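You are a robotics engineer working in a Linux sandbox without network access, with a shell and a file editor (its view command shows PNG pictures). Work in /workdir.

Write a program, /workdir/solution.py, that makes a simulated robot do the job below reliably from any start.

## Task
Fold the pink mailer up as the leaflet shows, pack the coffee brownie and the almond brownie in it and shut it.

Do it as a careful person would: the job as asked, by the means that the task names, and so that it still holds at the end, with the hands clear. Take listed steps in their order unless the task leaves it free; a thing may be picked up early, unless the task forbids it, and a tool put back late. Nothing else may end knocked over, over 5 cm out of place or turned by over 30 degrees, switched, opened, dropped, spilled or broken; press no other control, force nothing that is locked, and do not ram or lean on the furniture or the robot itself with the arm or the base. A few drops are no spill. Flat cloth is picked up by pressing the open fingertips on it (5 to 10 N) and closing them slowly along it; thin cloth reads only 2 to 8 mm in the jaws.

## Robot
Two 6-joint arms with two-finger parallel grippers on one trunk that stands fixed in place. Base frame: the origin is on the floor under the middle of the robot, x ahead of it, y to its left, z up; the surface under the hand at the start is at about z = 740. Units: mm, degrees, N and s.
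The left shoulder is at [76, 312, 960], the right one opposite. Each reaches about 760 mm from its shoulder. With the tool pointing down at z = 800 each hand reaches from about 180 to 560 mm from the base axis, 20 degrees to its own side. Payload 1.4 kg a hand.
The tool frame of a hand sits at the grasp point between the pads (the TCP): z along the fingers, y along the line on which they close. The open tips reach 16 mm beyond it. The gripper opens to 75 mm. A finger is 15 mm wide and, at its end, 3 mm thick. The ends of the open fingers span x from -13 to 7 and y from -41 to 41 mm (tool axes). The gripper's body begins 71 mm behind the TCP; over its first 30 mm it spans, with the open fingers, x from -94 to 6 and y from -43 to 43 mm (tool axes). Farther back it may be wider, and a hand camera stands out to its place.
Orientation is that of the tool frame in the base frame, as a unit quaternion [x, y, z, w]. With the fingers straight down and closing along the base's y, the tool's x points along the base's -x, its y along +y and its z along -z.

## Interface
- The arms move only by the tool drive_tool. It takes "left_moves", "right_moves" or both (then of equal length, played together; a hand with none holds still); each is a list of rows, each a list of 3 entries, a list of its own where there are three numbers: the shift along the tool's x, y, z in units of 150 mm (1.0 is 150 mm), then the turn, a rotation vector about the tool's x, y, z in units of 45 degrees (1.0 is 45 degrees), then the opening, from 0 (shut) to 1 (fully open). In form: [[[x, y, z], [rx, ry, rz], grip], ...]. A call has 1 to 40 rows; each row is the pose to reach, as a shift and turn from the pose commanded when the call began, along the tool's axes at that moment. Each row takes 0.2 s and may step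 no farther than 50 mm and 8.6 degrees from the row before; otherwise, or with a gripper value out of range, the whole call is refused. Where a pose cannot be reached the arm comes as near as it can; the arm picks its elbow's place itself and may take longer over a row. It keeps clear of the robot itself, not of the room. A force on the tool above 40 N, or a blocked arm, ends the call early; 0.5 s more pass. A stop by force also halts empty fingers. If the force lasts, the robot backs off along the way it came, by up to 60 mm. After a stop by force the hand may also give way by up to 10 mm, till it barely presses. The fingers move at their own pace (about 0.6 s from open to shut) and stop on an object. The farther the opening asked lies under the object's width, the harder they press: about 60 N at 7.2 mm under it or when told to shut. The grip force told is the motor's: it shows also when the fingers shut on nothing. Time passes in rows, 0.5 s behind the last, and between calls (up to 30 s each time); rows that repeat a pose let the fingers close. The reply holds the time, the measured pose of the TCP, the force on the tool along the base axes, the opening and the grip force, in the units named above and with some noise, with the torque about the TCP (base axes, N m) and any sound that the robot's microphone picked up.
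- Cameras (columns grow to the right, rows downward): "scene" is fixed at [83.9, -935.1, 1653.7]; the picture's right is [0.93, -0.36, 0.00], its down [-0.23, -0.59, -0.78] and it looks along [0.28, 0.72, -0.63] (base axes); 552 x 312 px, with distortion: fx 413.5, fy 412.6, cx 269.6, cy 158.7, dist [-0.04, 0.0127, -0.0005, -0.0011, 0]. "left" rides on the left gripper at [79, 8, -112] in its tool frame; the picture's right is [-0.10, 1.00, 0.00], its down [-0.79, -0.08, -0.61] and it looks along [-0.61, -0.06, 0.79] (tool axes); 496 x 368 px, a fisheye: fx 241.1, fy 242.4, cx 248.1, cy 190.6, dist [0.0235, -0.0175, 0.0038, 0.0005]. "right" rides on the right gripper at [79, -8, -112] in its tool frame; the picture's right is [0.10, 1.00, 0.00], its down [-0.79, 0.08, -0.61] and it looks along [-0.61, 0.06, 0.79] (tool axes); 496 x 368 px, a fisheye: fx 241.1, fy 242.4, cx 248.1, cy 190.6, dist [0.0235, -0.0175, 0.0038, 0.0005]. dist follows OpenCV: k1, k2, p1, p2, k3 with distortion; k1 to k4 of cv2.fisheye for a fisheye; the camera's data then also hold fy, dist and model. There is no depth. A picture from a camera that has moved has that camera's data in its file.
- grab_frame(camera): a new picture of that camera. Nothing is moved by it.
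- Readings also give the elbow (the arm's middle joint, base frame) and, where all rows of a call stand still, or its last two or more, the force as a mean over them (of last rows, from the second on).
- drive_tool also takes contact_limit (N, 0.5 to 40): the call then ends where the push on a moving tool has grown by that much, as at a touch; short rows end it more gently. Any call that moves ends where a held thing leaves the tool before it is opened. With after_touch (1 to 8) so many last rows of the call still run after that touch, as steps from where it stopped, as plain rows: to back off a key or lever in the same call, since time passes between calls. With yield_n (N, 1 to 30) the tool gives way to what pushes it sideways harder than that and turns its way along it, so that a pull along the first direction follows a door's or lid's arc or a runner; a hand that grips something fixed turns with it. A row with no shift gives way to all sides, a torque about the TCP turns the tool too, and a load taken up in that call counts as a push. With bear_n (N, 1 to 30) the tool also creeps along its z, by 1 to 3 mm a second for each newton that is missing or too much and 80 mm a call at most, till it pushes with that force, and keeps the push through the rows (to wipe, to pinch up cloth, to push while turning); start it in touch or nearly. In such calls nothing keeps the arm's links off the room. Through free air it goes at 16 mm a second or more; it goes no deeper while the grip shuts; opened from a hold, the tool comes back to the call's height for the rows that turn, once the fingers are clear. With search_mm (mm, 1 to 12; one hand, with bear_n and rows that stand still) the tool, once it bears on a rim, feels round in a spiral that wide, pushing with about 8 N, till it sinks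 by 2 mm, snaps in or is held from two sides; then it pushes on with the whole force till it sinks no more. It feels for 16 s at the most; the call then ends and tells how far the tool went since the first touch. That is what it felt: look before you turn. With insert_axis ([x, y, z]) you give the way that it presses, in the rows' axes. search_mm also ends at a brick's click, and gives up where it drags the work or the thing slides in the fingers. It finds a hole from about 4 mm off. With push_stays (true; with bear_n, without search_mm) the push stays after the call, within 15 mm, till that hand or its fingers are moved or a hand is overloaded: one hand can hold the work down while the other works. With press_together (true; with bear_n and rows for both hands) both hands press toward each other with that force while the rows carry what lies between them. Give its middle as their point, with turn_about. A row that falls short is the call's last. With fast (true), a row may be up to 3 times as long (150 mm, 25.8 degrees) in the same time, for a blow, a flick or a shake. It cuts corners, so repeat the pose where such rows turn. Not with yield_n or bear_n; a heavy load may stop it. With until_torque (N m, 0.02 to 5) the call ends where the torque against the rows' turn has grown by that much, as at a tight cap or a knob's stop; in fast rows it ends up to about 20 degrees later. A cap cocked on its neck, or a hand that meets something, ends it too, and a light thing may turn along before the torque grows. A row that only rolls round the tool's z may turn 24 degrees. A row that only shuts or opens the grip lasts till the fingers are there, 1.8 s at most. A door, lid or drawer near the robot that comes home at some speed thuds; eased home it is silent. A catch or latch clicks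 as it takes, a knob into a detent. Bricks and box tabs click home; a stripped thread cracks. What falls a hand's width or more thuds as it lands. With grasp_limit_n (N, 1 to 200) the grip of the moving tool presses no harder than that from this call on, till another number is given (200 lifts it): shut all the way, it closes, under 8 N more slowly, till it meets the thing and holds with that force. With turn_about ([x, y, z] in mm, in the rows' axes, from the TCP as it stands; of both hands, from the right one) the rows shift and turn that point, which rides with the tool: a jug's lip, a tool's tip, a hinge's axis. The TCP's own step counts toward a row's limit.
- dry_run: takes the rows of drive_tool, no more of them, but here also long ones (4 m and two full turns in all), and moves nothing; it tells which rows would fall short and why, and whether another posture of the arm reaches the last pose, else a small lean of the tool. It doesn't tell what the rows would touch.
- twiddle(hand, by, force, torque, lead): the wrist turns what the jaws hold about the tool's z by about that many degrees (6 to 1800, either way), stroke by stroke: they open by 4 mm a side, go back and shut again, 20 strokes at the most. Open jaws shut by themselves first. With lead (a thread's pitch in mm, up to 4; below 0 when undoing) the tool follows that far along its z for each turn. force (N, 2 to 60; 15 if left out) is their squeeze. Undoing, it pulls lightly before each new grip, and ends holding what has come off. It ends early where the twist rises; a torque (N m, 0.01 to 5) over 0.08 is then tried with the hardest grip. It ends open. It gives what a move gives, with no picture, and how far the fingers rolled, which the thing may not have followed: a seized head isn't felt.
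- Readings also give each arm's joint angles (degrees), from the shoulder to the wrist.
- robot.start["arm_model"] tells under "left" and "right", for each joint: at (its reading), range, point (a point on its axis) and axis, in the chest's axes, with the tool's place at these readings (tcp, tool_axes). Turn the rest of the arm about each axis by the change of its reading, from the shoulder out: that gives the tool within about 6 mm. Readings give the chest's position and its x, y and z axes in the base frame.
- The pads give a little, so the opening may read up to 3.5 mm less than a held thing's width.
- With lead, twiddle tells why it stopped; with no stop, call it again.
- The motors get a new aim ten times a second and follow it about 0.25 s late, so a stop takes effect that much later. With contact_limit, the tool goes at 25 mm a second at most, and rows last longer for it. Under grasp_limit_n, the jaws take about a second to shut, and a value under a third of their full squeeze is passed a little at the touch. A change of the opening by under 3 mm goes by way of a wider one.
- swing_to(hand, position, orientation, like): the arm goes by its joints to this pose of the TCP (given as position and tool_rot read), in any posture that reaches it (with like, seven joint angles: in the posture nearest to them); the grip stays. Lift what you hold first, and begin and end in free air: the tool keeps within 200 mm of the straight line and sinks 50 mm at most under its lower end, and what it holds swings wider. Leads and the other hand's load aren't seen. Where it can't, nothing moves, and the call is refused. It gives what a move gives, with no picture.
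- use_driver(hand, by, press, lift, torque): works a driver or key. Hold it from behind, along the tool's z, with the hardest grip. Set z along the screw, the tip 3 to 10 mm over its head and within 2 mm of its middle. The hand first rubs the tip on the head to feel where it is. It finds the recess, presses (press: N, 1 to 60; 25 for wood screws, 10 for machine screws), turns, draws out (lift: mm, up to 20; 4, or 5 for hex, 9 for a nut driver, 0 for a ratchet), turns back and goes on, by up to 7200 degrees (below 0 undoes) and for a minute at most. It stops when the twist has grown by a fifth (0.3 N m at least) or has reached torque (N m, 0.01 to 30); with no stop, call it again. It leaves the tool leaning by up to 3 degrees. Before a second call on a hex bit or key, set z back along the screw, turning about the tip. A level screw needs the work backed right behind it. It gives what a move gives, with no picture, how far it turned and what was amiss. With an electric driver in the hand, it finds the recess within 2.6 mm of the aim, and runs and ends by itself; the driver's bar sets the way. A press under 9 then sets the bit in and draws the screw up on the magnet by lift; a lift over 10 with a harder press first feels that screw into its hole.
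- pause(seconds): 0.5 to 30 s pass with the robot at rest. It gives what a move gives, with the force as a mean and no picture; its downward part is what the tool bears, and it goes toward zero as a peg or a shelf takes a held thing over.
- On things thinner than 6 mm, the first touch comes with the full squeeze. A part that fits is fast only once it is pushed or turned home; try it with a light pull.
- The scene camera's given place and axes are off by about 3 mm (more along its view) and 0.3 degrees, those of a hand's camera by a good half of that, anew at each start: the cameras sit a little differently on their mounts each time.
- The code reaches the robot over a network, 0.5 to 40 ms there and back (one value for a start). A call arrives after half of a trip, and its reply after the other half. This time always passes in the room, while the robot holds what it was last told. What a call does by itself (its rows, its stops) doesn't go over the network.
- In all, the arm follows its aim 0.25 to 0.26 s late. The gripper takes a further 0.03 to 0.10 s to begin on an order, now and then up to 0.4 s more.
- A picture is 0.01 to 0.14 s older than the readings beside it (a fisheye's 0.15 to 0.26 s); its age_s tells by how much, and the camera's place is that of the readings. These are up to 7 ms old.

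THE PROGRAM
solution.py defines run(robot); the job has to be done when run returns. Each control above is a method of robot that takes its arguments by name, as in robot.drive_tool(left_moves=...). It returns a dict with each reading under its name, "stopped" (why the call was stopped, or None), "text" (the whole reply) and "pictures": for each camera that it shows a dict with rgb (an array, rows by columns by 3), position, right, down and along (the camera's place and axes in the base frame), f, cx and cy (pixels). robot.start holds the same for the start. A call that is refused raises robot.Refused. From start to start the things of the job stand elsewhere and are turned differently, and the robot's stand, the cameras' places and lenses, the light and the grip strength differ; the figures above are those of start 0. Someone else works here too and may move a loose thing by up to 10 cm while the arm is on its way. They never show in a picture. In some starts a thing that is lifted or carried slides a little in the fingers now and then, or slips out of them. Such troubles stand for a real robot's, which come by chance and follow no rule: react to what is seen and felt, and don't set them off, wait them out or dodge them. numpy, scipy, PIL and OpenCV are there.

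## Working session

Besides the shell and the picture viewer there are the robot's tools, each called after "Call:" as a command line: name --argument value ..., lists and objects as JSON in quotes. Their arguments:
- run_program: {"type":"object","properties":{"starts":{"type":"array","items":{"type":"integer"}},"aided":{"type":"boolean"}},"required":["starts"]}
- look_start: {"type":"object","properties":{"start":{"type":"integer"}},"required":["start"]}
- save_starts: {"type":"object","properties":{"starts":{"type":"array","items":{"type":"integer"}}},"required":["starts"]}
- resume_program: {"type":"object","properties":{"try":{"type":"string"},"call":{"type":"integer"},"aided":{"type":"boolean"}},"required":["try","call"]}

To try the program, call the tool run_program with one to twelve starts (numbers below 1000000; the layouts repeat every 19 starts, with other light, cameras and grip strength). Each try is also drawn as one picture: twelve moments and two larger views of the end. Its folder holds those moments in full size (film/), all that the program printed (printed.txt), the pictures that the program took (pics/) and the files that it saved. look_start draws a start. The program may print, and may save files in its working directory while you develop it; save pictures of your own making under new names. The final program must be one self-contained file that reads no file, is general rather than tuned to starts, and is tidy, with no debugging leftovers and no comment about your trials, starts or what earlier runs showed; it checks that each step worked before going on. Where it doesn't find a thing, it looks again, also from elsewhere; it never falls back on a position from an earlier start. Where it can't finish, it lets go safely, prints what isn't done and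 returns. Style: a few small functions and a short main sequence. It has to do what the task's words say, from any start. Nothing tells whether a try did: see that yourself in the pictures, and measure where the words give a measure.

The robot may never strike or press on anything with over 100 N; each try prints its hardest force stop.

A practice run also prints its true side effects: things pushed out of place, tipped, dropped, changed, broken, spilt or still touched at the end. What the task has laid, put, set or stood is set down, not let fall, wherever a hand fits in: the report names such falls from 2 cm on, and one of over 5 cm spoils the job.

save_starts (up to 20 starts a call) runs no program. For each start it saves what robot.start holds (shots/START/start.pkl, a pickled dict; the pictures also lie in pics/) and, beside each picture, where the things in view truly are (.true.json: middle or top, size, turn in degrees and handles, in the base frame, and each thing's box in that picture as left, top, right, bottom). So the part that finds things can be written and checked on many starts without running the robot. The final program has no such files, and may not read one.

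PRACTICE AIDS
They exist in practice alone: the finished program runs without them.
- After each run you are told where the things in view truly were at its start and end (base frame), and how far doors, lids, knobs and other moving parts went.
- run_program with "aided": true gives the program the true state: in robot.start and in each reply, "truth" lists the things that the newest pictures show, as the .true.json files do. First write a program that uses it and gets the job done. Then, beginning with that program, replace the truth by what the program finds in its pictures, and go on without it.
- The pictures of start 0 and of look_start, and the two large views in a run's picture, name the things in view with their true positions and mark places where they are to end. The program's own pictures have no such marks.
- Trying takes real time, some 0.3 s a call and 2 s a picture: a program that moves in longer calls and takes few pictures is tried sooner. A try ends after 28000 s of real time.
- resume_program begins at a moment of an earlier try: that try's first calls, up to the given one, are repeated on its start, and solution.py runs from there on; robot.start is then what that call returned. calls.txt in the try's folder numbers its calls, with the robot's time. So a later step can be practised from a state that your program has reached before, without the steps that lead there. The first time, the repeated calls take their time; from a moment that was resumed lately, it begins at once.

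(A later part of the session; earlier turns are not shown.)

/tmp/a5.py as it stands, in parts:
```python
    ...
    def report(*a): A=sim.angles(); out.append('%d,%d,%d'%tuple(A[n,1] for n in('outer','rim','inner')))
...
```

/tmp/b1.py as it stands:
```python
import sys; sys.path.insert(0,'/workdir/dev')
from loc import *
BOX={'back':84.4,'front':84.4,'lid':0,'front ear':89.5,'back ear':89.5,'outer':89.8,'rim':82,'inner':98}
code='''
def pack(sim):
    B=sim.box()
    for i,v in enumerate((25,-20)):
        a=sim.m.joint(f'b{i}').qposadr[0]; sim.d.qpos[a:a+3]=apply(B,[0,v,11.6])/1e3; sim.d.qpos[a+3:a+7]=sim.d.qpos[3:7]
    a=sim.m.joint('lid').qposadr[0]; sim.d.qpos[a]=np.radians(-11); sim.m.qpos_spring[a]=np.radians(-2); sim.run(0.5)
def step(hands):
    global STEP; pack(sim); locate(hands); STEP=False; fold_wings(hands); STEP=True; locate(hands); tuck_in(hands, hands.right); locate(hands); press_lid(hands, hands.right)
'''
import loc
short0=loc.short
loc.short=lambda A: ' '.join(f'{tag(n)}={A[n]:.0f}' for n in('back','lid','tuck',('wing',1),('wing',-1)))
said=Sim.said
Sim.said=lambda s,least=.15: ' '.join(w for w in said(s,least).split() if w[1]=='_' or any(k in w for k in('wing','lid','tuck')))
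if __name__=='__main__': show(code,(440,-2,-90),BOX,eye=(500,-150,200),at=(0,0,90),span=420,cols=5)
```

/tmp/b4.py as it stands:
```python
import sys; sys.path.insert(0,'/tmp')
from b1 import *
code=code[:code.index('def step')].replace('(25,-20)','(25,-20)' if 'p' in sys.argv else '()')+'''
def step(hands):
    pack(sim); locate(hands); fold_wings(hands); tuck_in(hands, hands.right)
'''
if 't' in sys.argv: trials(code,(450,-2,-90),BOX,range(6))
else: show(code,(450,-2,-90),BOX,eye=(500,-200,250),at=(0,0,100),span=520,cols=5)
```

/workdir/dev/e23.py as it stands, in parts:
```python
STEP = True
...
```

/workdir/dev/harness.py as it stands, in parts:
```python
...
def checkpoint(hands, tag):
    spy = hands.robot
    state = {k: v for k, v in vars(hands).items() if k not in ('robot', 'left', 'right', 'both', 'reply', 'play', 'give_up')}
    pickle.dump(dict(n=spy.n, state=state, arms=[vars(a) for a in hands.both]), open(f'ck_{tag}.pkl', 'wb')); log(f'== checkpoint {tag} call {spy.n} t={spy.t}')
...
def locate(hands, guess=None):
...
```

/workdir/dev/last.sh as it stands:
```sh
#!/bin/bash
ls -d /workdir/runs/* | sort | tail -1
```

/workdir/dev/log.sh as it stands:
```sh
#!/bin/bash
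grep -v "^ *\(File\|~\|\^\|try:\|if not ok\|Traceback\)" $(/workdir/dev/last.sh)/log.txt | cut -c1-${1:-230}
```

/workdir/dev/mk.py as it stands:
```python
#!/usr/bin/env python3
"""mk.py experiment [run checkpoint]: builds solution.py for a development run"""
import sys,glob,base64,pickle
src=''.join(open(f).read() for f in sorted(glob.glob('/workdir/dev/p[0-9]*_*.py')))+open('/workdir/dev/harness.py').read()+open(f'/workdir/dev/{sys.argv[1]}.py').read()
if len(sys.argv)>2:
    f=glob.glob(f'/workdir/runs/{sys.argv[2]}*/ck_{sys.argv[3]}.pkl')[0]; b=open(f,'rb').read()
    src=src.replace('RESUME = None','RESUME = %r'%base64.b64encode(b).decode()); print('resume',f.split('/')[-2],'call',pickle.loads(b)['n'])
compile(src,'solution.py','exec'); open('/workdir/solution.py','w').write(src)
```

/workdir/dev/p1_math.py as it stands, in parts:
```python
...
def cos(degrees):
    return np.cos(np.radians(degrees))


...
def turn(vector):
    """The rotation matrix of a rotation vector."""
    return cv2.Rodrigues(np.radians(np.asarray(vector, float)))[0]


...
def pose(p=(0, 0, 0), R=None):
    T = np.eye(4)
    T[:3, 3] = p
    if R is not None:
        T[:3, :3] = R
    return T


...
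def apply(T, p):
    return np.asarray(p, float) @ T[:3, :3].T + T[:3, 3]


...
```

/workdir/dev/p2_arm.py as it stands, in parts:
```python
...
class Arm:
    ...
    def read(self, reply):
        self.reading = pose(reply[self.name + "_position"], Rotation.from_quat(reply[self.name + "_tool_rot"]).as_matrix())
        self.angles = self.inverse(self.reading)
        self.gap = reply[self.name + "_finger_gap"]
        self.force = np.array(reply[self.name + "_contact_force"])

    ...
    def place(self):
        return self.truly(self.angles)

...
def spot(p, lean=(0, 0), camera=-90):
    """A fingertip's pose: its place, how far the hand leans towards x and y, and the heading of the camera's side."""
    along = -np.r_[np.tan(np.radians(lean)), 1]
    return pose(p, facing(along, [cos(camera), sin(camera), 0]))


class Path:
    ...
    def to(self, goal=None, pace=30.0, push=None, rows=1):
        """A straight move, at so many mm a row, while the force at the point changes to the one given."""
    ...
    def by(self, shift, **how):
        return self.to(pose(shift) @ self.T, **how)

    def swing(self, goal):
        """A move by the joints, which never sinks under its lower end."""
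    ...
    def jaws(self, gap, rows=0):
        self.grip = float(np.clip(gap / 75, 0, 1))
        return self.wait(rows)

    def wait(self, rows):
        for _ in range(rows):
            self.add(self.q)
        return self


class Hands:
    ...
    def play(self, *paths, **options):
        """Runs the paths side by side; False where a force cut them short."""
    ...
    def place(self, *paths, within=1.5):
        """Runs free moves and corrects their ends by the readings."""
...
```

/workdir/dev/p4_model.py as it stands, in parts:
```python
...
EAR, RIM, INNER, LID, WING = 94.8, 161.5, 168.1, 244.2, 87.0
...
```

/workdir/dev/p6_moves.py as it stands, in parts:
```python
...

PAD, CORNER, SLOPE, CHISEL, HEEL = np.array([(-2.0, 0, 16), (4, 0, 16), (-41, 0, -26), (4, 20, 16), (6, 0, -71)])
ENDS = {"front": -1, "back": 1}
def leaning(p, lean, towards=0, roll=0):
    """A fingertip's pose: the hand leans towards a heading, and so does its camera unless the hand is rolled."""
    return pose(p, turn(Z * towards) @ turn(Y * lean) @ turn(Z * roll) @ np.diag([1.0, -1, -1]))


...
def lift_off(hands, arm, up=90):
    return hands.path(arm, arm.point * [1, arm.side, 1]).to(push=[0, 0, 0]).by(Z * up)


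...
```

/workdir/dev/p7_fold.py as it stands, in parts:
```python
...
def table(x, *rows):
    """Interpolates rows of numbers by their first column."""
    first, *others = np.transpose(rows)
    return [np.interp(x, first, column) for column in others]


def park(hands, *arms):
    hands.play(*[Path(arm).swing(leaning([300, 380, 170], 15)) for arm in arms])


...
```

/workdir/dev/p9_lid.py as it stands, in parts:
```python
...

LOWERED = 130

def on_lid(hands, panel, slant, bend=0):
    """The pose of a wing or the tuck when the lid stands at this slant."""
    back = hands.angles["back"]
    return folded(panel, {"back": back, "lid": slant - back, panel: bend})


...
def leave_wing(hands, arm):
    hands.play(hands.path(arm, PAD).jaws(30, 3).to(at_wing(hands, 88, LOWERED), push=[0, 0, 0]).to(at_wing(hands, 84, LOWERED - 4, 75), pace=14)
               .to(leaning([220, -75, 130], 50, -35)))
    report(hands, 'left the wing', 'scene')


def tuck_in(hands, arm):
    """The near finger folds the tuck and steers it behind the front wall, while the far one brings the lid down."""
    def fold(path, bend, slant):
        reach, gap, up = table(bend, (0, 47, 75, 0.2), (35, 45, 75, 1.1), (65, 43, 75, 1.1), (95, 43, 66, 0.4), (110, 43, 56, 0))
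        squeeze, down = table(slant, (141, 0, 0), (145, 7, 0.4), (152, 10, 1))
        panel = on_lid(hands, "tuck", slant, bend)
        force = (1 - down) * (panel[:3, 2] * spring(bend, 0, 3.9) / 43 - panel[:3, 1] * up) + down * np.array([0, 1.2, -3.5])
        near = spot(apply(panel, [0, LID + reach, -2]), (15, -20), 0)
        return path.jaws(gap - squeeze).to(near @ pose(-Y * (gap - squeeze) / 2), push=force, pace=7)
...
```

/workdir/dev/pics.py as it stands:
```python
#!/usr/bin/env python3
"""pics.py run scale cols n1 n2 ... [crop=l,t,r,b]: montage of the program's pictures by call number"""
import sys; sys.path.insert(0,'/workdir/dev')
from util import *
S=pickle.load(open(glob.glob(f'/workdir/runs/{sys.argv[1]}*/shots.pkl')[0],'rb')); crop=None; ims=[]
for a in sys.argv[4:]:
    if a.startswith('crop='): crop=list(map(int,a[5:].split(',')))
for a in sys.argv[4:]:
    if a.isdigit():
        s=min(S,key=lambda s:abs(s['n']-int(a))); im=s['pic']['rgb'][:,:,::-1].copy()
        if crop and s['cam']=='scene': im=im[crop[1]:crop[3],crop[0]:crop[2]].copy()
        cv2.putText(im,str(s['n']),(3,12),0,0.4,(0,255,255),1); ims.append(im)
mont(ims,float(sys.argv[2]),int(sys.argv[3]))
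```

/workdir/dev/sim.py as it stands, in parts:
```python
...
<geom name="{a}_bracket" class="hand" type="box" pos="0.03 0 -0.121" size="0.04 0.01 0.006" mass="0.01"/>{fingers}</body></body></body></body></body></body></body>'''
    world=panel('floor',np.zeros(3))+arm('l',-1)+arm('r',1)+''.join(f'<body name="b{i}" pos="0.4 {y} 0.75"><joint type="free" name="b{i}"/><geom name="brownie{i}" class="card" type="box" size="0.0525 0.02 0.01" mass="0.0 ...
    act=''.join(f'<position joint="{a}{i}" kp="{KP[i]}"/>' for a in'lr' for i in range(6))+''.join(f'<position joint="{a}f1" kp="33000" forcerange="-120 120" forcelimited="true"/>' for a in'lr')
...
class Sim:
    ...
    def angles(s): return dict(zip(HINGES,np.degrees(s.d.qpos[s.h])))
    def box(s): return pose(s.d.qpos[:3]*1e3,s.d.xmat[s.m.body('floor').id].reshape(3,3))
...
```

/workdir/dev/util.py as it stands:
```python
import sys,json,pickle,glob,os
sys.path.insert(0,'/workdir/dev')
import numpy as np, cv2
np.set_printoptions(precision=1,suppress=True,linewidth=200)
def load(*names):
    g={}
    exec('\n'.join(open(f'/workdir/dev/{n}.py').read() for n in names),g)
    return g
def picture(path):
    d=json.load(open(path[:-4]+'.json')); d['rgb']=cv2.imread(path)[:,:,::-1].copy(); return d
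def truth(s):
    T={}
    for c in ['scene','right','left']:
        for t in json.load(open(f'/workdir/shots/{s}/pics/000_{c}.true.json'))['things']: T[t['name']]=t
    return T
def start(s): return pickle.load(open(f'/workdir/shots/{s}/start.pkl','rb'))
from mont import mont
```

Call:
resume_program --try "036_start17" --call 261 --aided true

```text
start 17: the program ran to its end; ended at 596 s after 56 calls; force stops 0; side effects: post box right dust is still touched; post box left dust is still touched; picture: runs/042_start17/film.png
truly, at the start (base frame, mm): pink mailer middle [384.0, -31.0, 741.0], turned -90.0 degrees; coffee brownie middle [540.0, 257.0, 750.0], turned 69.0 degrees; pink mailer inside top [388.0, -31.0, 743.0], turned -90.0 degrees; almond brownie middle [364.0, -406.0, 750.0], turned -140.0 degrees; pink mailer right front ear middle [293.0, -154.0, 741.0], turned to -0.0 degrees (shut 90.0, open 0.0); pink mailer right outer wall middle [385.0, -161.0, 741.0], turned to 0.0 degrees (shut 90.0, open 0.0); pink mailer right wall top middle [385.0, -196.0, 741.0], turned to 0.0 degrees (shut 90.0, open 0.0); pink mailer right inner wall middle [385.0, -231.0, 741.0], turned to 0.0 degrees (shut 90.0, open 0.0); pink mailer front wall middle [291.0, -32.0, 741.0], turned to 0.0 degrees (shut 90.0, open 0.0); pink mailer right back ear middle [476.0, -153.0, 741.0], turned to 0.0 degrees (shut 90.0, open 0.0); pink mailer back wall middle [477.0, -31.0, 741.0], turned to -0.0 degrees (shut 90.0, open 0.0); pink mailer left front ear middle [291.0, 90.0, 741.0], turned to -0.0 degrees (shut 90.0, open 0.0); pink mailer left outer wall middle [383.0, 99.0, 741.0], turned to 0.0 degrees (shut 90.0, open 0.0); pink mailer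 right lid wing middle [570.0, -141.0, 741.0], turned to 0.0 degrees (shut 90.0, open 0.0); pink mailer left inner wall middle [382.0, 168.0, 741.0], turned to 0.0 degrees (shut 90.0, open 0.0); pink mailer lid middle [568.0, -30.0, 741.0], turned to -0.0 degrees (shut 90.0, open 0.0)
truly, at the end (base frame, mm): pink mailer middle [444.0, -4.0, 742.0], turned -90.0 degrees; coffee brownie middle [415.0, 2.0, 753.0], turned 89.0 degrees; almond brownie middle [466.0, -4.0, 753.0], turned -90.0 degrees; pink mailer left lid wing middle [449.0, 84.0, 838.0], turned to 88.9 degrees (shut 90.0, open 0.0); pink mailer right lid wing middle [449.0, -89.0, 838.0], turned to 93.1 degrees (shut 90.0, open 0.0); pink mailer left wall top middle [444.0, 92.0, 805.0], turned to 89.2 degrees (shut 90.0, open 0.0); pink mailer left outer wall middle [444.0, 95.0, 773.0], turned to 89.6 degrees (shut 90.0, open 0.0); pink mailer right inner wall middle [444.0, -95.0, 774.0], turned to 94.7 degrees (shut 90.0, open 0.0); pink mailer right outer wall middle [444.0, -102.0, 773.0], turned to 89.6 degrees (shut 90.0, open 0.0); pink mailer right front ear middle [407.0, -99.0, 774.0], turned to 89.5 degrees (shut 90.0, open 0.0); pink mailer lid middle [468.0, -4.0, 851.0], turned to 38.2 degrees (shut 90.0, open 0.0); pink mailer tuck flap middle [413.0, -4.0, 920.0], turned to -1.1 degrees (shut 90.0, open 0.0); pink mailer front wall middle [380.0, -4.0, 773.0], turned to 84.4 degrees (shut 90.0, open 0.0); pink mailer back wall middle [505.0, -4.0, 773.0], turned to 90.4 degrees (shut 90.0, open 0.0); leaflet middle [791.0, 17.0, 873.0], turned -84.0 degrees
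truly, parts that move: pink mailer right front ear turns from 90 (shut) to 0 (open) degrees: -0 at the start, -0 to 89.5 on the way, 89.5 at the end; pink mailer right outer wall turns from 90 (shut) to 0 (open) degrees: 0 at the start, 0 to 89.6 on the way, 89.6 at the end; pink mailer right wall top turns from 90 (shut) to 0 (open) degrees: 0 at the start, 0 to 85.4 on the way, 84.6 at the end; pink mailer right inner wall turns from 90 (shut) to 0 (open) degrees: 0 at the start, 0 to 94.7 on the way, 94.7 at the end; pink mailer front wall turns from 90 (shut) to 0 (open) degrees: 0 at the start, 0 to 84.6 on the way, 84.4 at the end; pink mailer right back ear turns from 90 (shut) to 0 (open) degrees: 0 at the start, 0 to 0 on the way, 0 at the end; pink mailer back wall turns from 90 (shut) to 0 (open) degrees: -0 at the start, -0 to 90.4 on the way, 90.4 at the end; pink mailer left front ear turns from 90 (shut) to 0 (open) degrees: -0 at the start, -0 to 89.6 on the way, 89.6 at the end
```

```bash
cd /workdir; dev/log.sh
```

```text
  located 444.4 -4.3 -91.1 F=85 Lfe=90 Liw=90 Low=90 Lwt=90 Lid=-11 Rfe=90 Riw=94 Row=90 Rwt=85 box=444,-4,-91,0
almond {'centre': [364.0, -406.0, 750.0], 'yaw': -140.0, 'tilt': 0, 'foot_top_z': [740.0, 760.0]} in box (403,-73,8)
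33.50555904707439
#268 gripped:  | r tip(403,-75,7) off(-1,-2,-2) F(0,0,1) g51/0N
#270 lifted:  | r tip(402,-73,36) off(-1,-1,0) F(0,0,0) g40/16N
#276 in box: B=85 box=444,-4,-91,1 | r tip(8,13,17) off(8,-8,-15) F(-1,1,4) g40/17N
#278 down: Lid=-14 box=445,-4,-91,0 | r tip(-2,24,11) off(-5,2,0) F(1,0,-2) g40/15N
#280 out: Lid=-12 box=446,-4,-91,0 | r tip(-16,39,111) off(0,2,9) F(0,0,-2) g45/0N
  located 445.6 -3.9 -91.5 
almond {'centre': [468.0, -5.0, 753.0], 'yaw': -91.0, 'tilt': 0, 'foot_top_z': [743.0, 763.0]} in box (0,22,12)
  located 445.6 -3.9 -91.5 
coffee {'centre': [540.0, 257.0, 750.0], 'yaw': 69.0, 'tilt': 0, 'foot_top_z': [740.0, 760.0]} in box (-263,87,8)
11.000294677923122
#294 gripped:  | l tip(-263,88,8) off(-1,1,0) F(0,0,0) g51/0N
#296 lifted:  | l tip(-264,86,29) off(-1,-2,-8) F(0,0,2) g40/17N
#302 in box:  | l tip(0,-22,33) off(2,1,0) F(0,0,0) g40/18N
#304 down:  | l tip(-3,-26,14) off(-3,-4,3) F(0,1,-3) g40/17N
#306 out: box=446,-4,-92,0 | l tip(30,20,101) off(0,0,-2) F(0,0,1) g45/0N
  located 445.6 -4.0 -91.8 
coffee {'centre': [420.0, 1.0, 753.0], 'yaw': 88.0, 'tilt': 0, 'foot_top_z': [743.0, 763.0]} in box (-4,-26,12)
== checkpoint packed call 309 t=577.3
#315 gripped: Llw=21 RLw=22 box=446,-5,-91,0 | l tip(-112,78,123) off(-3,-2,-5) F(0,0,1) g2/33N | r tip(108,82,129) off(-2,2,0) F(0,0,0) g2/25N
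#317 lowered: Llw=89 Lid=38 RLw=93 box=444,-4,-90,0 | l tip(-89,1,89) off(-3,-8,-10) F(1,5,-2) g2/32N | r tip(87,3,99) off(1,-5,0) F(-1,6,-3) g2/25N
== checkpoint wings call 317 t=596.3
wall 147 sim 596.3
```

```bash
cd /workdir; ls runs/042_start17 | head -20; sed -n '268,280p' runs/042_start17/calls.txt | cut -c1-300; python3 dev/pics.py 042 2 3 276 278 302 304 309 317 crop=120,60,400,240
```

```text
calls.txt
ck_packed.pkl
ck_wings.pkl
film
film.png
log.txt
pics
printed.txt
shots.pkl
solution.py
268 527.5 s grab_frame
269 528.9 s drive_tool
270 528.9 s grab_frame
271 532.3 s drive_tool
272 535.9 s drive_tool
273 536.8 s drive_tool
274 537.8 s drive_tool
275 538.7 s drive_tool
276 538.8 s grab_frame
277 540.9 s drive_tool
278 540.9 s grab_frame
279 544.1 s drive_tool
280 544.1 s grab_frame
```

View /workdir/v/m.png

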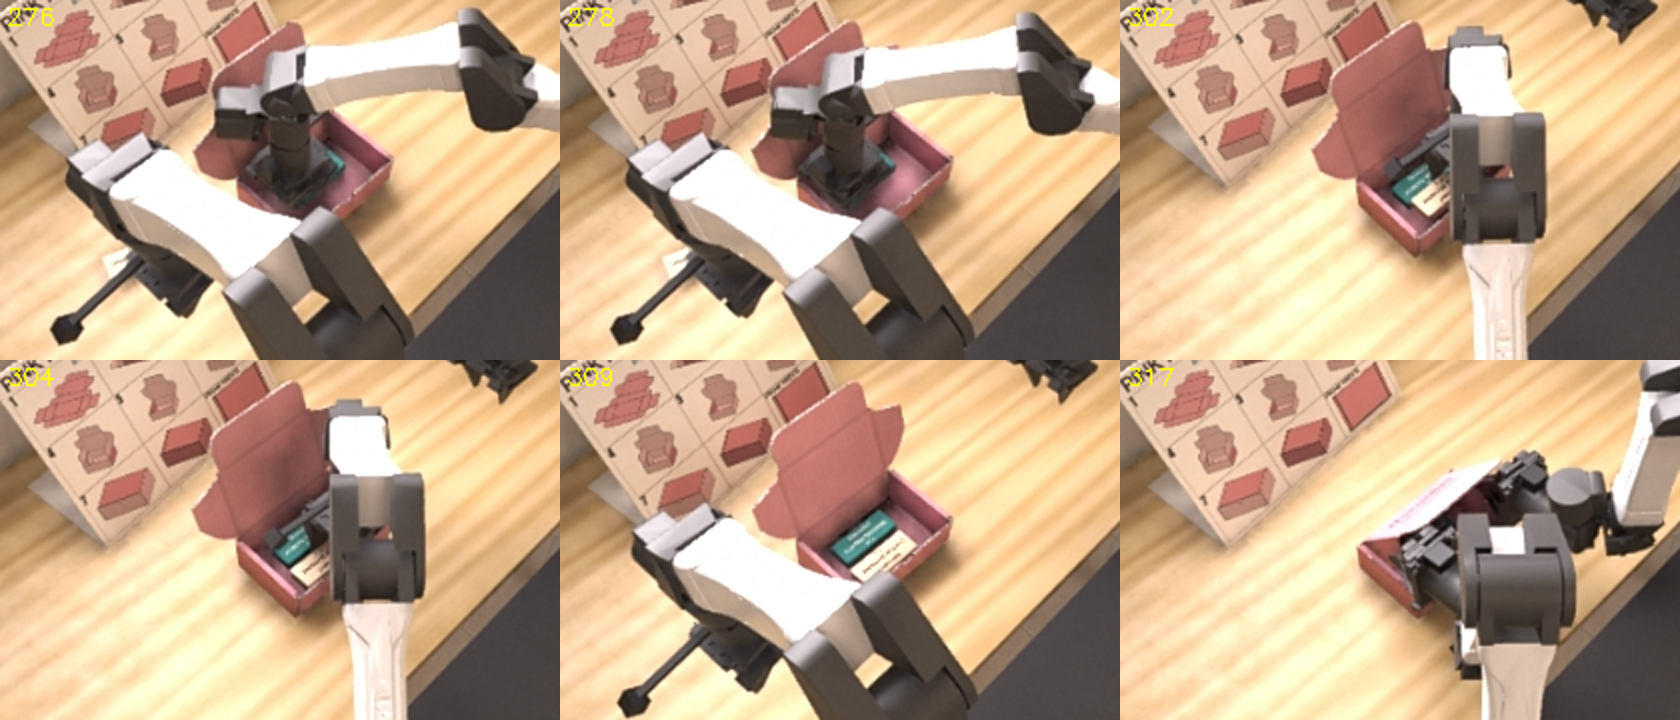

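```bash
cd /workdir/dev
sed -i 's/size="0.0525 0.02 0.01" mass="0.06"/size="0.0525 0.02 0.01" mass="0.08"/' sim.py
python3 - <<'E'
import re
s=open('/workdir/dev/p9_lid.py').read()
s=s[:s.index('def tuck_in')]+'''def prop_lid(hands, arm):
    """Lays the closed fingers across the rim, where they stop the wing's edge and so the lid."""
    prop = leaning([88, -38, 64.5], 43, 0, 180)
    hands.place(hands.path(arm, TOE).jaws(0).swing(pose([70, -10, 30]) @ prop).to(pose([26, 0, 7]) @ prop, pace=14), within=2)
    hands.play(hands.path(arm, TOE).to(pose(Z * 3) @ prop, pace=6).to(prop, push=-Z * 8, pace=2).wait(1))
    report(hands, 'propped', 'scene')


def at_tuck(hands, bend, slant, gap):
    """The pose of the jaws with the near fingertip on the outside of the tuck."""
    reach, = table(bend, (0, 48), (60, 44), (110, 42))
    return spot(apply(on_lid(hands, "tuck", slant, bend), [10, LID + reach, -2]), (15, -12), 0) @ pose(-Y * gap / 2)


def tuck_in(hands, arm):
    """The jaws squeeze the tuck against the propped lid, then steer it behind the front wall."""
    def step(tag):
        nonlocal path
        if STEP:
            hands.play(path); report(hands, tag, 'scene'); path = hands.path(arm)

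    other = hands.other(arm)
    leave_wing(hands, arm)
    start = at_tuck(hands, -16, LOWERED - 2, 75)
    hands.place(hands.path(arm).jaws(75).swing(pose([130, -10, 10]) @ start).to(pose([40, 0, 15]) @ start).to(start, pace=12), within=2.5)
    hands.play(hands.path(arm).to(at_tuck(hands, 2, LOWERED, 75), push=-Z * 0.4, pace=7).wait(1))
    report(hands, 'on tuck', 'scene')
    leave_wing(hands, other)
    prop_lid(hands, other)
    path = hands.path(arm)
    for bend, gap, back, down in ((15, 75, -0.3, 1.2), (35, 75, 0, 2), (55, 75, 0.6, 2.8), (75, 72, 1.2, 3.4), (90, 62, 1, 3.8),
                                  (103, 53, 0.4, 3.8), (116, 44, 0, 3.4)):
        path.jaws(gap).to(at_tuck(hands, bend, PROPPED, gap), push=[0, back, -down], pace=7)
        step(f'{bend}')
    hands.play(path.wait(1).to(push=-Z * 1.5))
    hands.play(hands.path(other, TOE).to(push=[0, 0, 0]).by([35, 0, 3], pace=9).by([50, 0, 30]))
    report(hands, 'unpropped', 'scene')
    path = hands.path(arm)
    for slant in (144, 150, 155, 160):
        path.to(at_tuck(hands, 116, slant, 44), push=-Z * 2.2, pace=7)
        step(f'{slant}')
    for slant, gap in ((163, 60), (168, 75), (174, 75), (180, 75)):
        far = apply(on_lid(hands, "tuck", slant), [10, LID - 36, -1.5])
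        path.jaws(gap).to(spot(far, (15, -4), 0) @ pose(Y * gap / 2), push=-Z * 3.5, pace=7)
        step(f'{slant}')
    hands.play(path.to(push=-Z * 7).wait(2))
    report(hands, 'pressed', 'scene')
    hands.play(lift_off(hands, arm, 60))
    report(hands, 'lid free', 'scene')
'''
s=s.replace('LOWERED = 130','LOWERED, PROPPED = 130, 138').replace('''    back = hands.angles["back"]
    return folded''','''    back = np.interp(slant, (85, 120), (85, 90))
    return folded''')
open('/workdir/dev/p9_lid.py','w').write(s)
s=open('/workdir/dev/p6_moves.py').read()
s=s.replace('PAD, CORNER, SLOPE, CHISEL, HEEL = np.array([(-2.0, 0, 16), (4, 0, 16),','PAD, CORNER, TOE, SLOPE, CHISEL, HEEL = np.array([(-2.0, 0, 16), (4, 0, 16), (-8, 0, 16),')
open('/workdir/dev/p6_moves.py','w').write(s)
E
python3 /tmp/b4.py p | cut -c1-250
```

```text
gripped: back=85 lid=-11 tuck=-0 Rwing=22 Lwing=22 || r_finger+0>Rwing:5.0@109,77,136 r_finger+1>Rwing:15.6@112,81,155 r_finger+2>Rwing:4.5@132,74,160 r_finger-0>Rwing:9.7@110,80,136 r_finger-1>Rwing:8.6@116,83,159 r_finger-2>Rwing:6.5@132,77,159 l_f
lowered: back=86 lid=45 tuck=-0 Rwing=93 Lwing=93 | l off[0 0 1] g3 | r off[ 0 -1  1] g3 || r_finger+0>Rwing:11.3@84,0,103 r_finger+1>Rwing:7.7@84,-14,114 r_finger+2>Rwing:5.0@83,-32,104 r_finger-0>Rwing:4.4@87,-0,105 r_finger-1>Rwing:15.5@87,-20,117
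left the wing: back=86 lid=45 tuck=-0 Rwing=88 Lwing=91 | l off[-1 -1  1] g3 || Rinner>Rwing:2.3@90,0,64 l_finger+0>Lwing:5.9@-88,1,103 l_finger+1>Lwing:8.9@-88,-14,116 l_finger+2>Lwing:10.6@-88,-32,105 l_finger-0>Lwing:6.7@-85,1,103 l_finger-1>Lwing
on tuck: back=86 lid=45 tuck=4 Rwing=88 Lwing=91 | l off[-2 -1  0] g3 || Rinner>Rwing:2.3@90,-0,64 l_finger+0>Lwing:5.6@-88,1,103 l_finger+1>Lwing:9.1@-88,-14,116 l_finger+2>Lwing:10.7@-88,-32,105 l_finger-0>Lwing:6.9@-85,1,103 l_finger-1>Lwing:14.4@
left the wing: back=86 lid=45 tuck=4 Rwing=88 Lwing=88 || r_finger+0>tuck:0.3@15,-44,191 Rinner>Rwing:1.6@90,0,64 Linner>Lwing:1.8@-90,0,64
propped: back=86 lid=45 tuck=3 Rwing=88 Lwing=88 | l off[-1 -1  1] g-1 || r_finger+0>tuck:0.4@15,-44,191 Rinner>Rwing:1.6@90,0,64 Linner>Lwing:2.1@-90,0,64 l_finger+0>Lrim:4.8@-92,-34,66 l_finger-0>Lrim:3.9@-92,-33,66
15: back=86 lid=46 tuck=30 Rwing=88 Lwing=88 | l off[-1 -1  1] g-1 || r_finger+0>tuck:1.9@14,-63,167 Rinner>Rwing:2.0@90,-10,64 l_finger-0>Lwing:3.0@-90,-28,84 l_finger+0>Lrim:5.8@-92,-34,66 l_finger-0>Lrim:4.9@-92,-33,66
35: back=86 lid=46 tuck=48 Rwing=88 Lwing=88 | l off[-1 -1  1] g-1 || r_finger+0>tuck:2.4@15,-65,152 Rinner>Rwing:2.0@90,-10,64 l_finger-0>Lwing:3.5@-90,-28,84 l_finger+0>Lrim:6.1@-92,-34,66 l_finger-0>Lrim:5.2@-92,-33,66
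55: back=86 lid=46 tuck=66 Rwing=88 Lwing=88 | l off[-1 -1  1] g-2 || r_finger+0>tuck:3.1@15,-61,138 Rinner>Rwing:2.1@90,-10,64 Linner>Lwing:0.2@-90,-10,64 l_finger-0>Lwing:4.0@-90,-28,84 l_finger+0>Lrim:6.4@-92,-34,66 l_finger-0>Lrim:5.4@-92,-33,66
75: back=86 lid=47 tuck=83 Rwing=88 Lwing=88 | l off[-1 -1  1] g-1 || r_finger+0>tuck:3.2@14,-56,123 Rinner>Rwing:1.8@90,-10,64 l_finger-0>Lwing:3.9@-90,-28,84 l_finger+0>Lrim:6.6@-92,-34,66 l_finger-0>Lrim:5.5@-92,-33,66
90: back=86 lid=47 tuck=91 Rwing=88 Lwing=88 | l off[-1 -1  1] g-1 || r_finger-0>lid:1.8@15,6,129 r_finger+0>tuck:3.3@14,-54,116 Rinner>Rwing:2.0@90,-10,64 l_finger-0>Lwing:3.1@-90,-28,84 l_finger+0>Lrim:6.3@-92,-34,66 l_finger-0>Lrim:5.1@-92,-33,66
103: back=86 lid=47 tuck=97 Rwing=88 Lwing=88 | l off[-1 -1  1] g-1 || r_finger-0>lid:6.5@15,7,129 r_finger+0>tuck:3.4@14,-46,117 Rinner>Rwing:1.7@90,-9,64 Linner>Lwing:0.7@-90,-10,64 l_finger-0>Lwing:2.0@-90,-28,84 l_finger+0>Lrim:5.9@-92,-34,66 l_f
116: back=86 lid=47 tuck=106 Rwing=88 Lwing=88 | l off[-1 -1  1] g-1 || r_finger-0>lid:8.3@15,7,129 r_finger+0>tuck:4.7@14,-37,118 Rinner>Rwing:1.6@90,-9,64 l_finger-0>Lwing:2.5@-90,-28,84 l_finger+0>Lrim:5.9@-92,-34,66 l_finger-0>Lrim:5.0@-92,-33,66
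unpropped: back=86 lid=50 tuck=104 Rwing=88 Lwing=88 | l off[-3  3  1] g-1 || r_finger-0>lid:5.8@15,4,126 r_finger+0>tuck:3.9@14,-39,116 Rinner>Rwing:1.4@90,-9,60 Linner>Lwing:1.6@-90,-11,62
144: back=86 lid=67 tuck=85 Rwing=88 Lwing=88 | l off[-3  2  1] g-1 | r off[  0 -10   4] g44 || r_finger-0>lid:5.3@15,-12,104 r_finger+0>tuck:3.8@14,-55,96 Rinner>Rwing:2.1@90,-31,51 Linner>Lwing:2.1@-90,-32,51
150: back=86 lid=79 tuck=66 Rwing=88 Lwing=87 | l off[-3  2  1] g-1 | r off[  0 -12  -1] g44 || r_finger-0>lid:1.3@15,-19,88 r_finger+0>tuck:1.5@14,-63,80 Rinner>Rwing:2.1@91,-3,25 Linner>Lwing:2.4@-91,2,24
155: back=86 lid=85 tuck=56 Rwing=88 Lwing=88 | l off[-3  2  1] g-1 | r off[  0 -11  -1] g44 || front>tuck:1.5@0,-68,63 r_finger-0>lid:3.3@15,-21,78 r_finger+0>tuck:2.3@14,-64,71 Rinner>Rwing:2.1@91,0,18 Linner>Lwing:2.1@-90,-9,19
160: back=86 lid=86 tuck=53 Rwing=87 Lwing=88 | l off[-3  2  1] g-1 | r off[  0 -11   8] g44 || front>tuck:5.4@0,-68,63 r_finger-0>lid:3.5@15,-22,77 r_finger+0>tuck:7.0@13,-65,69 Rinner>Rwing:2.4@91,7,16 Linner>Lwing:2.1@-91,-9,18
163: back=86 lid=81 tuck=48 Rwing=87 Lwing=87 | l off[-3  2  1] g-1 | r off[ 0 -2 -3] g60 || r_finger-0>lid:1.9@14,-25,85 Rinner>Rwing:2.4@91,3,21 Linner>Lwing:2.4@-91,3,21
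168: back=89 lid=81 tuck=48 Rwing=88 Lwing=87 | l off[-3  2  1] g-1 | r off[ 1  1 -1] g75 || r_finger-0>lid:3.8@15,-24,80 Rinner>Rwing:2.3@90,-11,20 Linner>Lwing:2.4@-91,-41,26
174: back=90 lid=84 tuck=48 Rwing=88 Lwing=88 | l off[-3  2  1] g-1 | r off[1 0 1] g75 || r_finger-0>lid:3.3@15,-27,73 Rinner>Rwing:1.6@90,-18,16 Linner>Lwing:1.8@-90,-18,16
180: back=90 lid=85 tuck=43 Rwing=88 Lwing=88 | l off[-3  2  1] g-1 | r off[0 0 8] g75 || front>tuck:2.5@0,-68,63 r_finger-0>lid:7.2@15,-27,71 Rinner>Rwing:1.4@90,-17,14 Linner>Lwing:1.9@-90,-17,14
pressed: back=90 lid=86 tuck=38 Rwing=88 Lwing=88 | l off[-3  2  1] g-1 | r off[0 1 6] g75 || front>tuck:4.0@0,-68,63 r_finger-0>lid:8.9@15,-27,70 Rinner>Rwing:1.7@90,-16,13 Linner>Lwing:2.1@-90,-16,13
lid free: back=90 lid=86 tuck=37 Rwing=88 Lwing=88 | l off[-3  2  1] g-1 || Rinner>Rwing:1.5@90,-17,14 Linner>Lwing:2.0@-90,-17,14
back=90 lid=86 tuck=37 Rwing=88 Lwing=88 | moved -1,5,2 LOCKLOCK  t59  | r_finger>Rwing:16 l_finger>Lwing:16 r_finger>tuck:7 l_finger>Lrim:7 r_finger>lid:9
```

View /workdir/v/m.png

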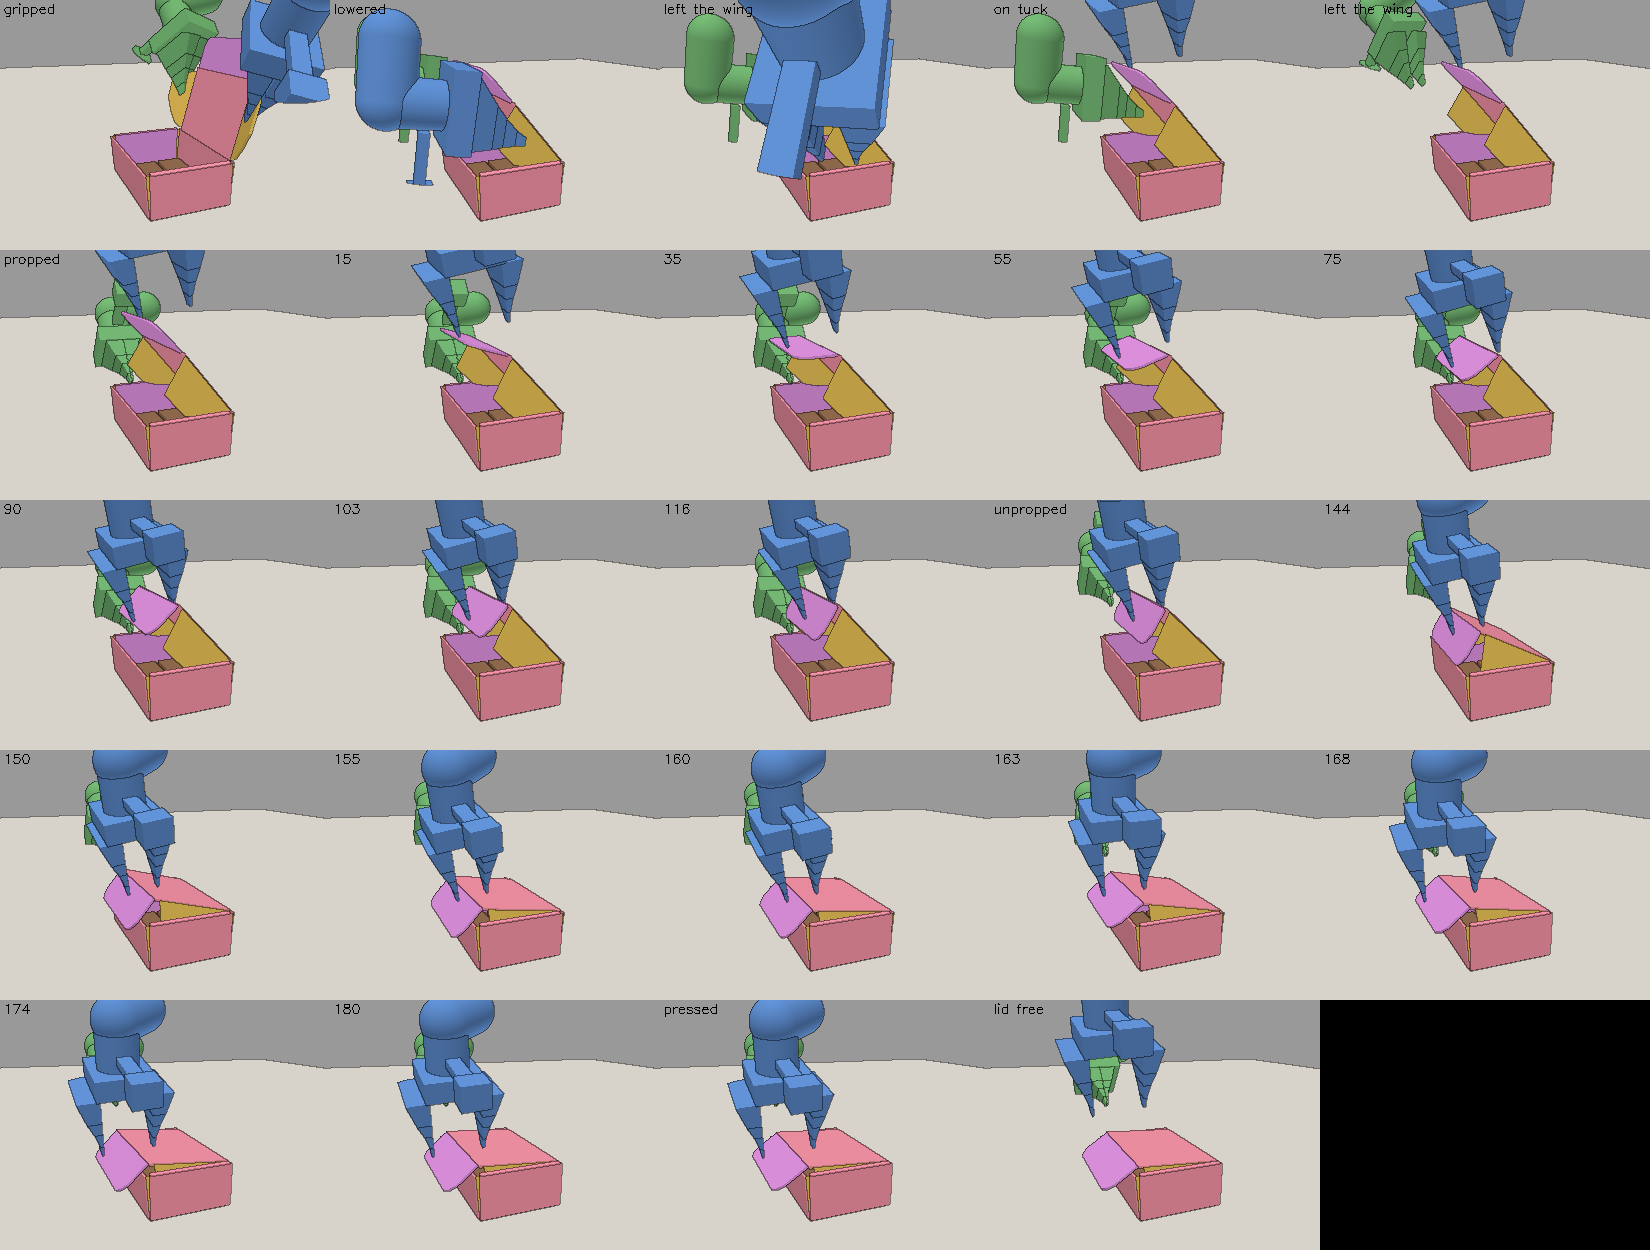

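```bash
cd /workdir/dev; python3 - <<'E'
s=open('/workdir/dev/p9_lid.py').read()
s=s[:s.index('def at_tuck')]+'''def pinch_tuck(hands, path, bend, slant, push):
    """Brings the near fingertip to the outside of the tuck and the far one, once it reaches, as far down the lid."""
    reach, tilt = table(bend, (0, 48, 14), (60, 45, 8), (90, 43, 3), (130, 40, 3))
    gap = min(75, 2 * reach * cos(bend / 2) + 3)
    near = apply(on_lid(hands, "tuck", slant, bend), [10, LID + reach, -2])
    return path.jaws(gap).to(jaws_at(near, max(tilt, slant + bend / 2 - 180)) @ pose(-Y * gap / 2), push=push, pace=7)


def jaws_at(p, tilt):
    """A pose with the jaws closing across the lid's front edge, tilted towards the robot."""
    return pose(p, turn(X * tilt) @ leaning(p, 12)[:3, :3])


def tuck_in(hands, arm):
    """The jaws squeeze the tuck against the propped lid, then steer it behind the front wall."""
    def step(tag):
        nonlocal path
        if STEP:
            hands.play(path); report(hands, tag, 'scene'); path = hands.path(arm)

    other = hands.other(arm)
    leave_wing(hands, arm)
    start = pinch_tuck(hands, hands.path(arm), -16, LOWERED - 2, None).T
    hands.place(hands.path(arm).jaws(75).swing(pose([130, -10, 10]) @ start).to(pose([40, 0, 15]) @ start).to(start, pace=12), within=2.5)
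    hands.play(pinch_tuck(hands, hands.path(arm), 2, LOWERED, -Z * 0.4).wait(1))
    report(hands, 'on tuck', 'scene')
    leave_wing(hands, other)
    prop_lid(hands, other)
    path = hands.path(arm)
    for bend, back, down in ((15, -0.3, 1), (35, 0, 1.8), (55, 0.6, 2.6), (75, 1.2, 3.4), (90, 0.6, 4.5), (105, 0, 5), (120, 0.3, 5), (134, 0.5, 4)):
        pinch_tuck(hands, path, bend, PROPPED, [0, back, -down])
        step(f'{bend}')
    hands.play(path.wait(1).to(push=-Z * 1.2))
    hands.play(hands.path(other, TOE).to(push=[0, 0, 0]).by([35, 0, 3], pace=9).by([50, 0, 30]))
    report(hands, 'unpropped', 'scene')
    path = hands.path(arm)
    for slant in (142, 150, 157, 163):
        pinch_tuck(hands, path, 134, slant, [0, -0.3, -1.8])
        step(f'{slant}')
    for slant, gap, tilt in ((164, 42, 28), (165, 56, 10), (170, 70, 0), (177, 70, -6), (183, 70, -8)):
        far = apply(on_lid(hands, "tuck", slant), [10, LID - 40, -2])
        path.jaws(gap).to(jaws_at(far, tilt) @ pose(Y * gap / 2), push=-Z * 3.5, pace=7)
        step(f'{slant}')
    hands.play(path.to(push=-Z * 7).wait(2))
    report(hands, 'pressed', 'scene')
    hands.play(lift_off(hands, arm, 60))
    report(hands, 'lid free', 'scene')
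'''
s=s.replace('LOWERED, PROPPED = 130, 138','LOWERED, PROPPED = 130, 134')
open('/workdir/dev/p9_lid.py','w').write(s)
E
python3 /tmp/b4.py p | tail -22 | sed 's/| l off[^|]*//; s/[RL]inner>[RL]wing[^ ]* *//g; s/l_finger[^ ]*rim[^ ]* *//g; s/[RL]wing=[0-9]* //g' | cut -c1-200; python3 /tmp/b4.py p t
```

```text
propped: back=86 lid=45 tuck=3 || r_finger+0>tuck:0.4@15,-44,191 
15: back=86 lid=45 tuck=22 || r_finger+0>tuck:1.6@15,-57,176 
35: back=86 lid=47 tuck=39 || r_finger+0>tuck:2.3@15,-64,160 l_finger-0>Lwing:2.5@-90,-28,84 
55: back=86 lid=47 tuck=58 || r_finger+0>tuck:2.9@15,-62,144 l_finger-0>Lwing:2.9@-90,-28,84 
75: back=86 lid=47 tuck=77 || r_finger+0>tuck:2.9@15,-56,129 l_finger-0>Lwing:2.8@-90,-28,84 
90: back=86 lid=47 tuck=89 || r_finger-0>lid:2.7@16,12,123 r_finger+0>tuck:2.6@14,-52,120 l_finger-0>Lwing:2.7@-90,-28,84 
105: back=86 lid=47 tuck=99 || r_finger-0>lid:2.7@16,11,124 r_finger+0>tuck:4.3@15,-43,118 l_finger-0>Lwing:3.9@-90,-28,84 
120: back=86 lid=47 tuck=114 || r_finger-0>lid:3.9@16,10,125 r_finger+0>tuck:4.8@15,-32,114 l_finger-0>Lwing:4.1@-90,-28,84 
134: back=86 lid=47 tuck=129 || r_finger-0>lid:4.6@16,10,125 r_finger+0>tuck:5.0@15,-23,113 l_finger-0>Lwing:3.0@-90,-28,84 
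unpropped: back=86 lid=47 tuck=129 || r_finger-0>lid:4.4@16,10,125 r_finger+0>tuck:4.7@15,-22,113 
142: back=86 lid=55 tuck=128 || r_finger-0>lid:6.2@16,2,117 r_finger+0>tuck:5.6@15,-29,100 
150: back=86 lid=63 tuck=128 | r off[ 1 -3  4] g35 || r_finger-0>lid:6.0@16,-5,108 r_finger+0>tuck:5.6@15,-33,87 
157: back=86 lid=70 tuck=128 | r off[ 1 -3  3] g35 || r_finger-0>lid:7.2@16,-10,98 r_finger+0>tuck:4.9@15,-35,74 
163: back=86 lid=77 tuck=128 | r off[ 1 -2  2] g35 || r_finger-0>lid:7.4@16,-14,90 r_finger+0>tuck:4.9@15,-36,63 
164: back=86 lid=80 tuck=93 | r off[-1 -1  1] g42 || front>tuck:1.5@0,-63,37 r_finger-0>lid:3.6@15,-24,87 
165: back=86 lid=81 tuck=92 | r off[-2  2  0] g56 || front>tuck:2.3@-0,-63,35 r_finger-0>lid:2.4@15,-21,85 
170: back=86 lid=83 tuck=92 | r off[-2  6  3] g70 || front>tuck:2.4@-0,-62,31 r_finger-0>lid:3.7@15,-19,82 
177: back=86 lid=90 tuck=88 | r off[-2  5  2] g70 || front>tuck:1.9@0,-61,16 r_finger-0>lid:2.8@15,-21,71 
183: back=86 lid=93 tuck=86 | r off[-2  5  6] g70 || front>tuck:2.0@-0,-61,10 Rwing>back:1.3@85,65,63 Lwing>back:0.8@-86,65,63 r_finger-0>lid:3.0@14,-18,66 
pressed: back=86 lid=93 tuck=85 | r off[-2  5  6] g70 || front>tuck:2.0@0,-61,10 Rwing>back:0.6@86,65,63 Lwing>back:1.7@-85,65,63 r_finger-0>lid:9.1@14,-18,66 Rinnertab-1>Rwing:4.8@90,-22,10 
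lid free: back=86 lid=92 tuck=86 || front>tuck:1.3@0,-61,11 Rwing>back:1.6@87,65,63 Lwing>back:0.8@-87,65,63 
back=86 lid=92 tuck=86 | moved -3,7,2 LOCKLOCK  t64  | r_finger>Rwing:16 l_finger>Lwing:16 r_finger>tuck:6 r_finger>lid:18
0: back=86 lid=92 tuck=86 Rwing=88 Lwing=88 | moved -3,2,1 LOCKLOCK  t57  | r_finger>Rwing:16 l_finger>Lwing:16 r_finger>tuck:6 l_finger>Lrim:7 r_finger>lid:15 r_finger>front:2
1: back=86 lid=93 tuck=86 Rwing=88 Lwing=88 | moved -1,-0,1 LOCKLOCK  t57  | r_finger>Rwing:15 l_finger>Lwing:16 r_finger>tuck:6 l_finger>Lrim:7 r_finger>lid:16 r_finger>front:4
2: back=86 lid=93 tuck=86 Rwing=88 Lwing=88 | moved -3,4,1 LOCKLOCK  t57  | r_finger>Rwing:16 l_finger>Lwing:16 r_finger>tuck:7 l_finger>Lrim:8 r_finger>lid:15 r_finger>front:2
3: back=85 lid=94 tuck=84 Rwing=97 Lwing=97 | moved -1,4,2 LOCKLOCK  t57  | r_finger>Rwing:18 l_finger>Lwing:17 r_finger>tuck:7 l_finger>Lrim:8 r_finger>lid:10
4: back=86 lid=92 tuck=86 Rwing=87 Lwing=87 | moved -3,12,2 LOCKLOCK  t57  | r_finger>Rwing:17 l_finger>Lwing:16 r_finger>tuck:7 l_finger>Lrim:7 r_finger>lid:15 r_finger>front:1
5: back=86 lid=92 tuck=86 Rwing=87 Lwing=88 | moved -1,-0,1 LOCKLOCK  t57  | l_finger>Lwing:15 r_finger>Rwing:33 r_finger>tuck:6 l_finger>Lrim:7 r_finger>lid:22 r_finger>front:1
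```

```bash
cd /workdir; sed -i 's/for slant in (142, 150, 157, 163):/for slant in (142, 150, 156, 161):/; s/((164, 42, 28), (165, 56, 10),/((162, 40, 27), (164, 54, 8),/' dev/p9_lid.py; cat > dev/e24.py <<'E'
STEP = True
def experiment(hands):
    L, R = hands.both
    tuck_in(hands, R); park(hands, L, R); locate(hands); checkpoint(hands, 'shut')
E
python3 dev/mk.py e24 042 wings
```

```text
resume 042_start17 call 317
```

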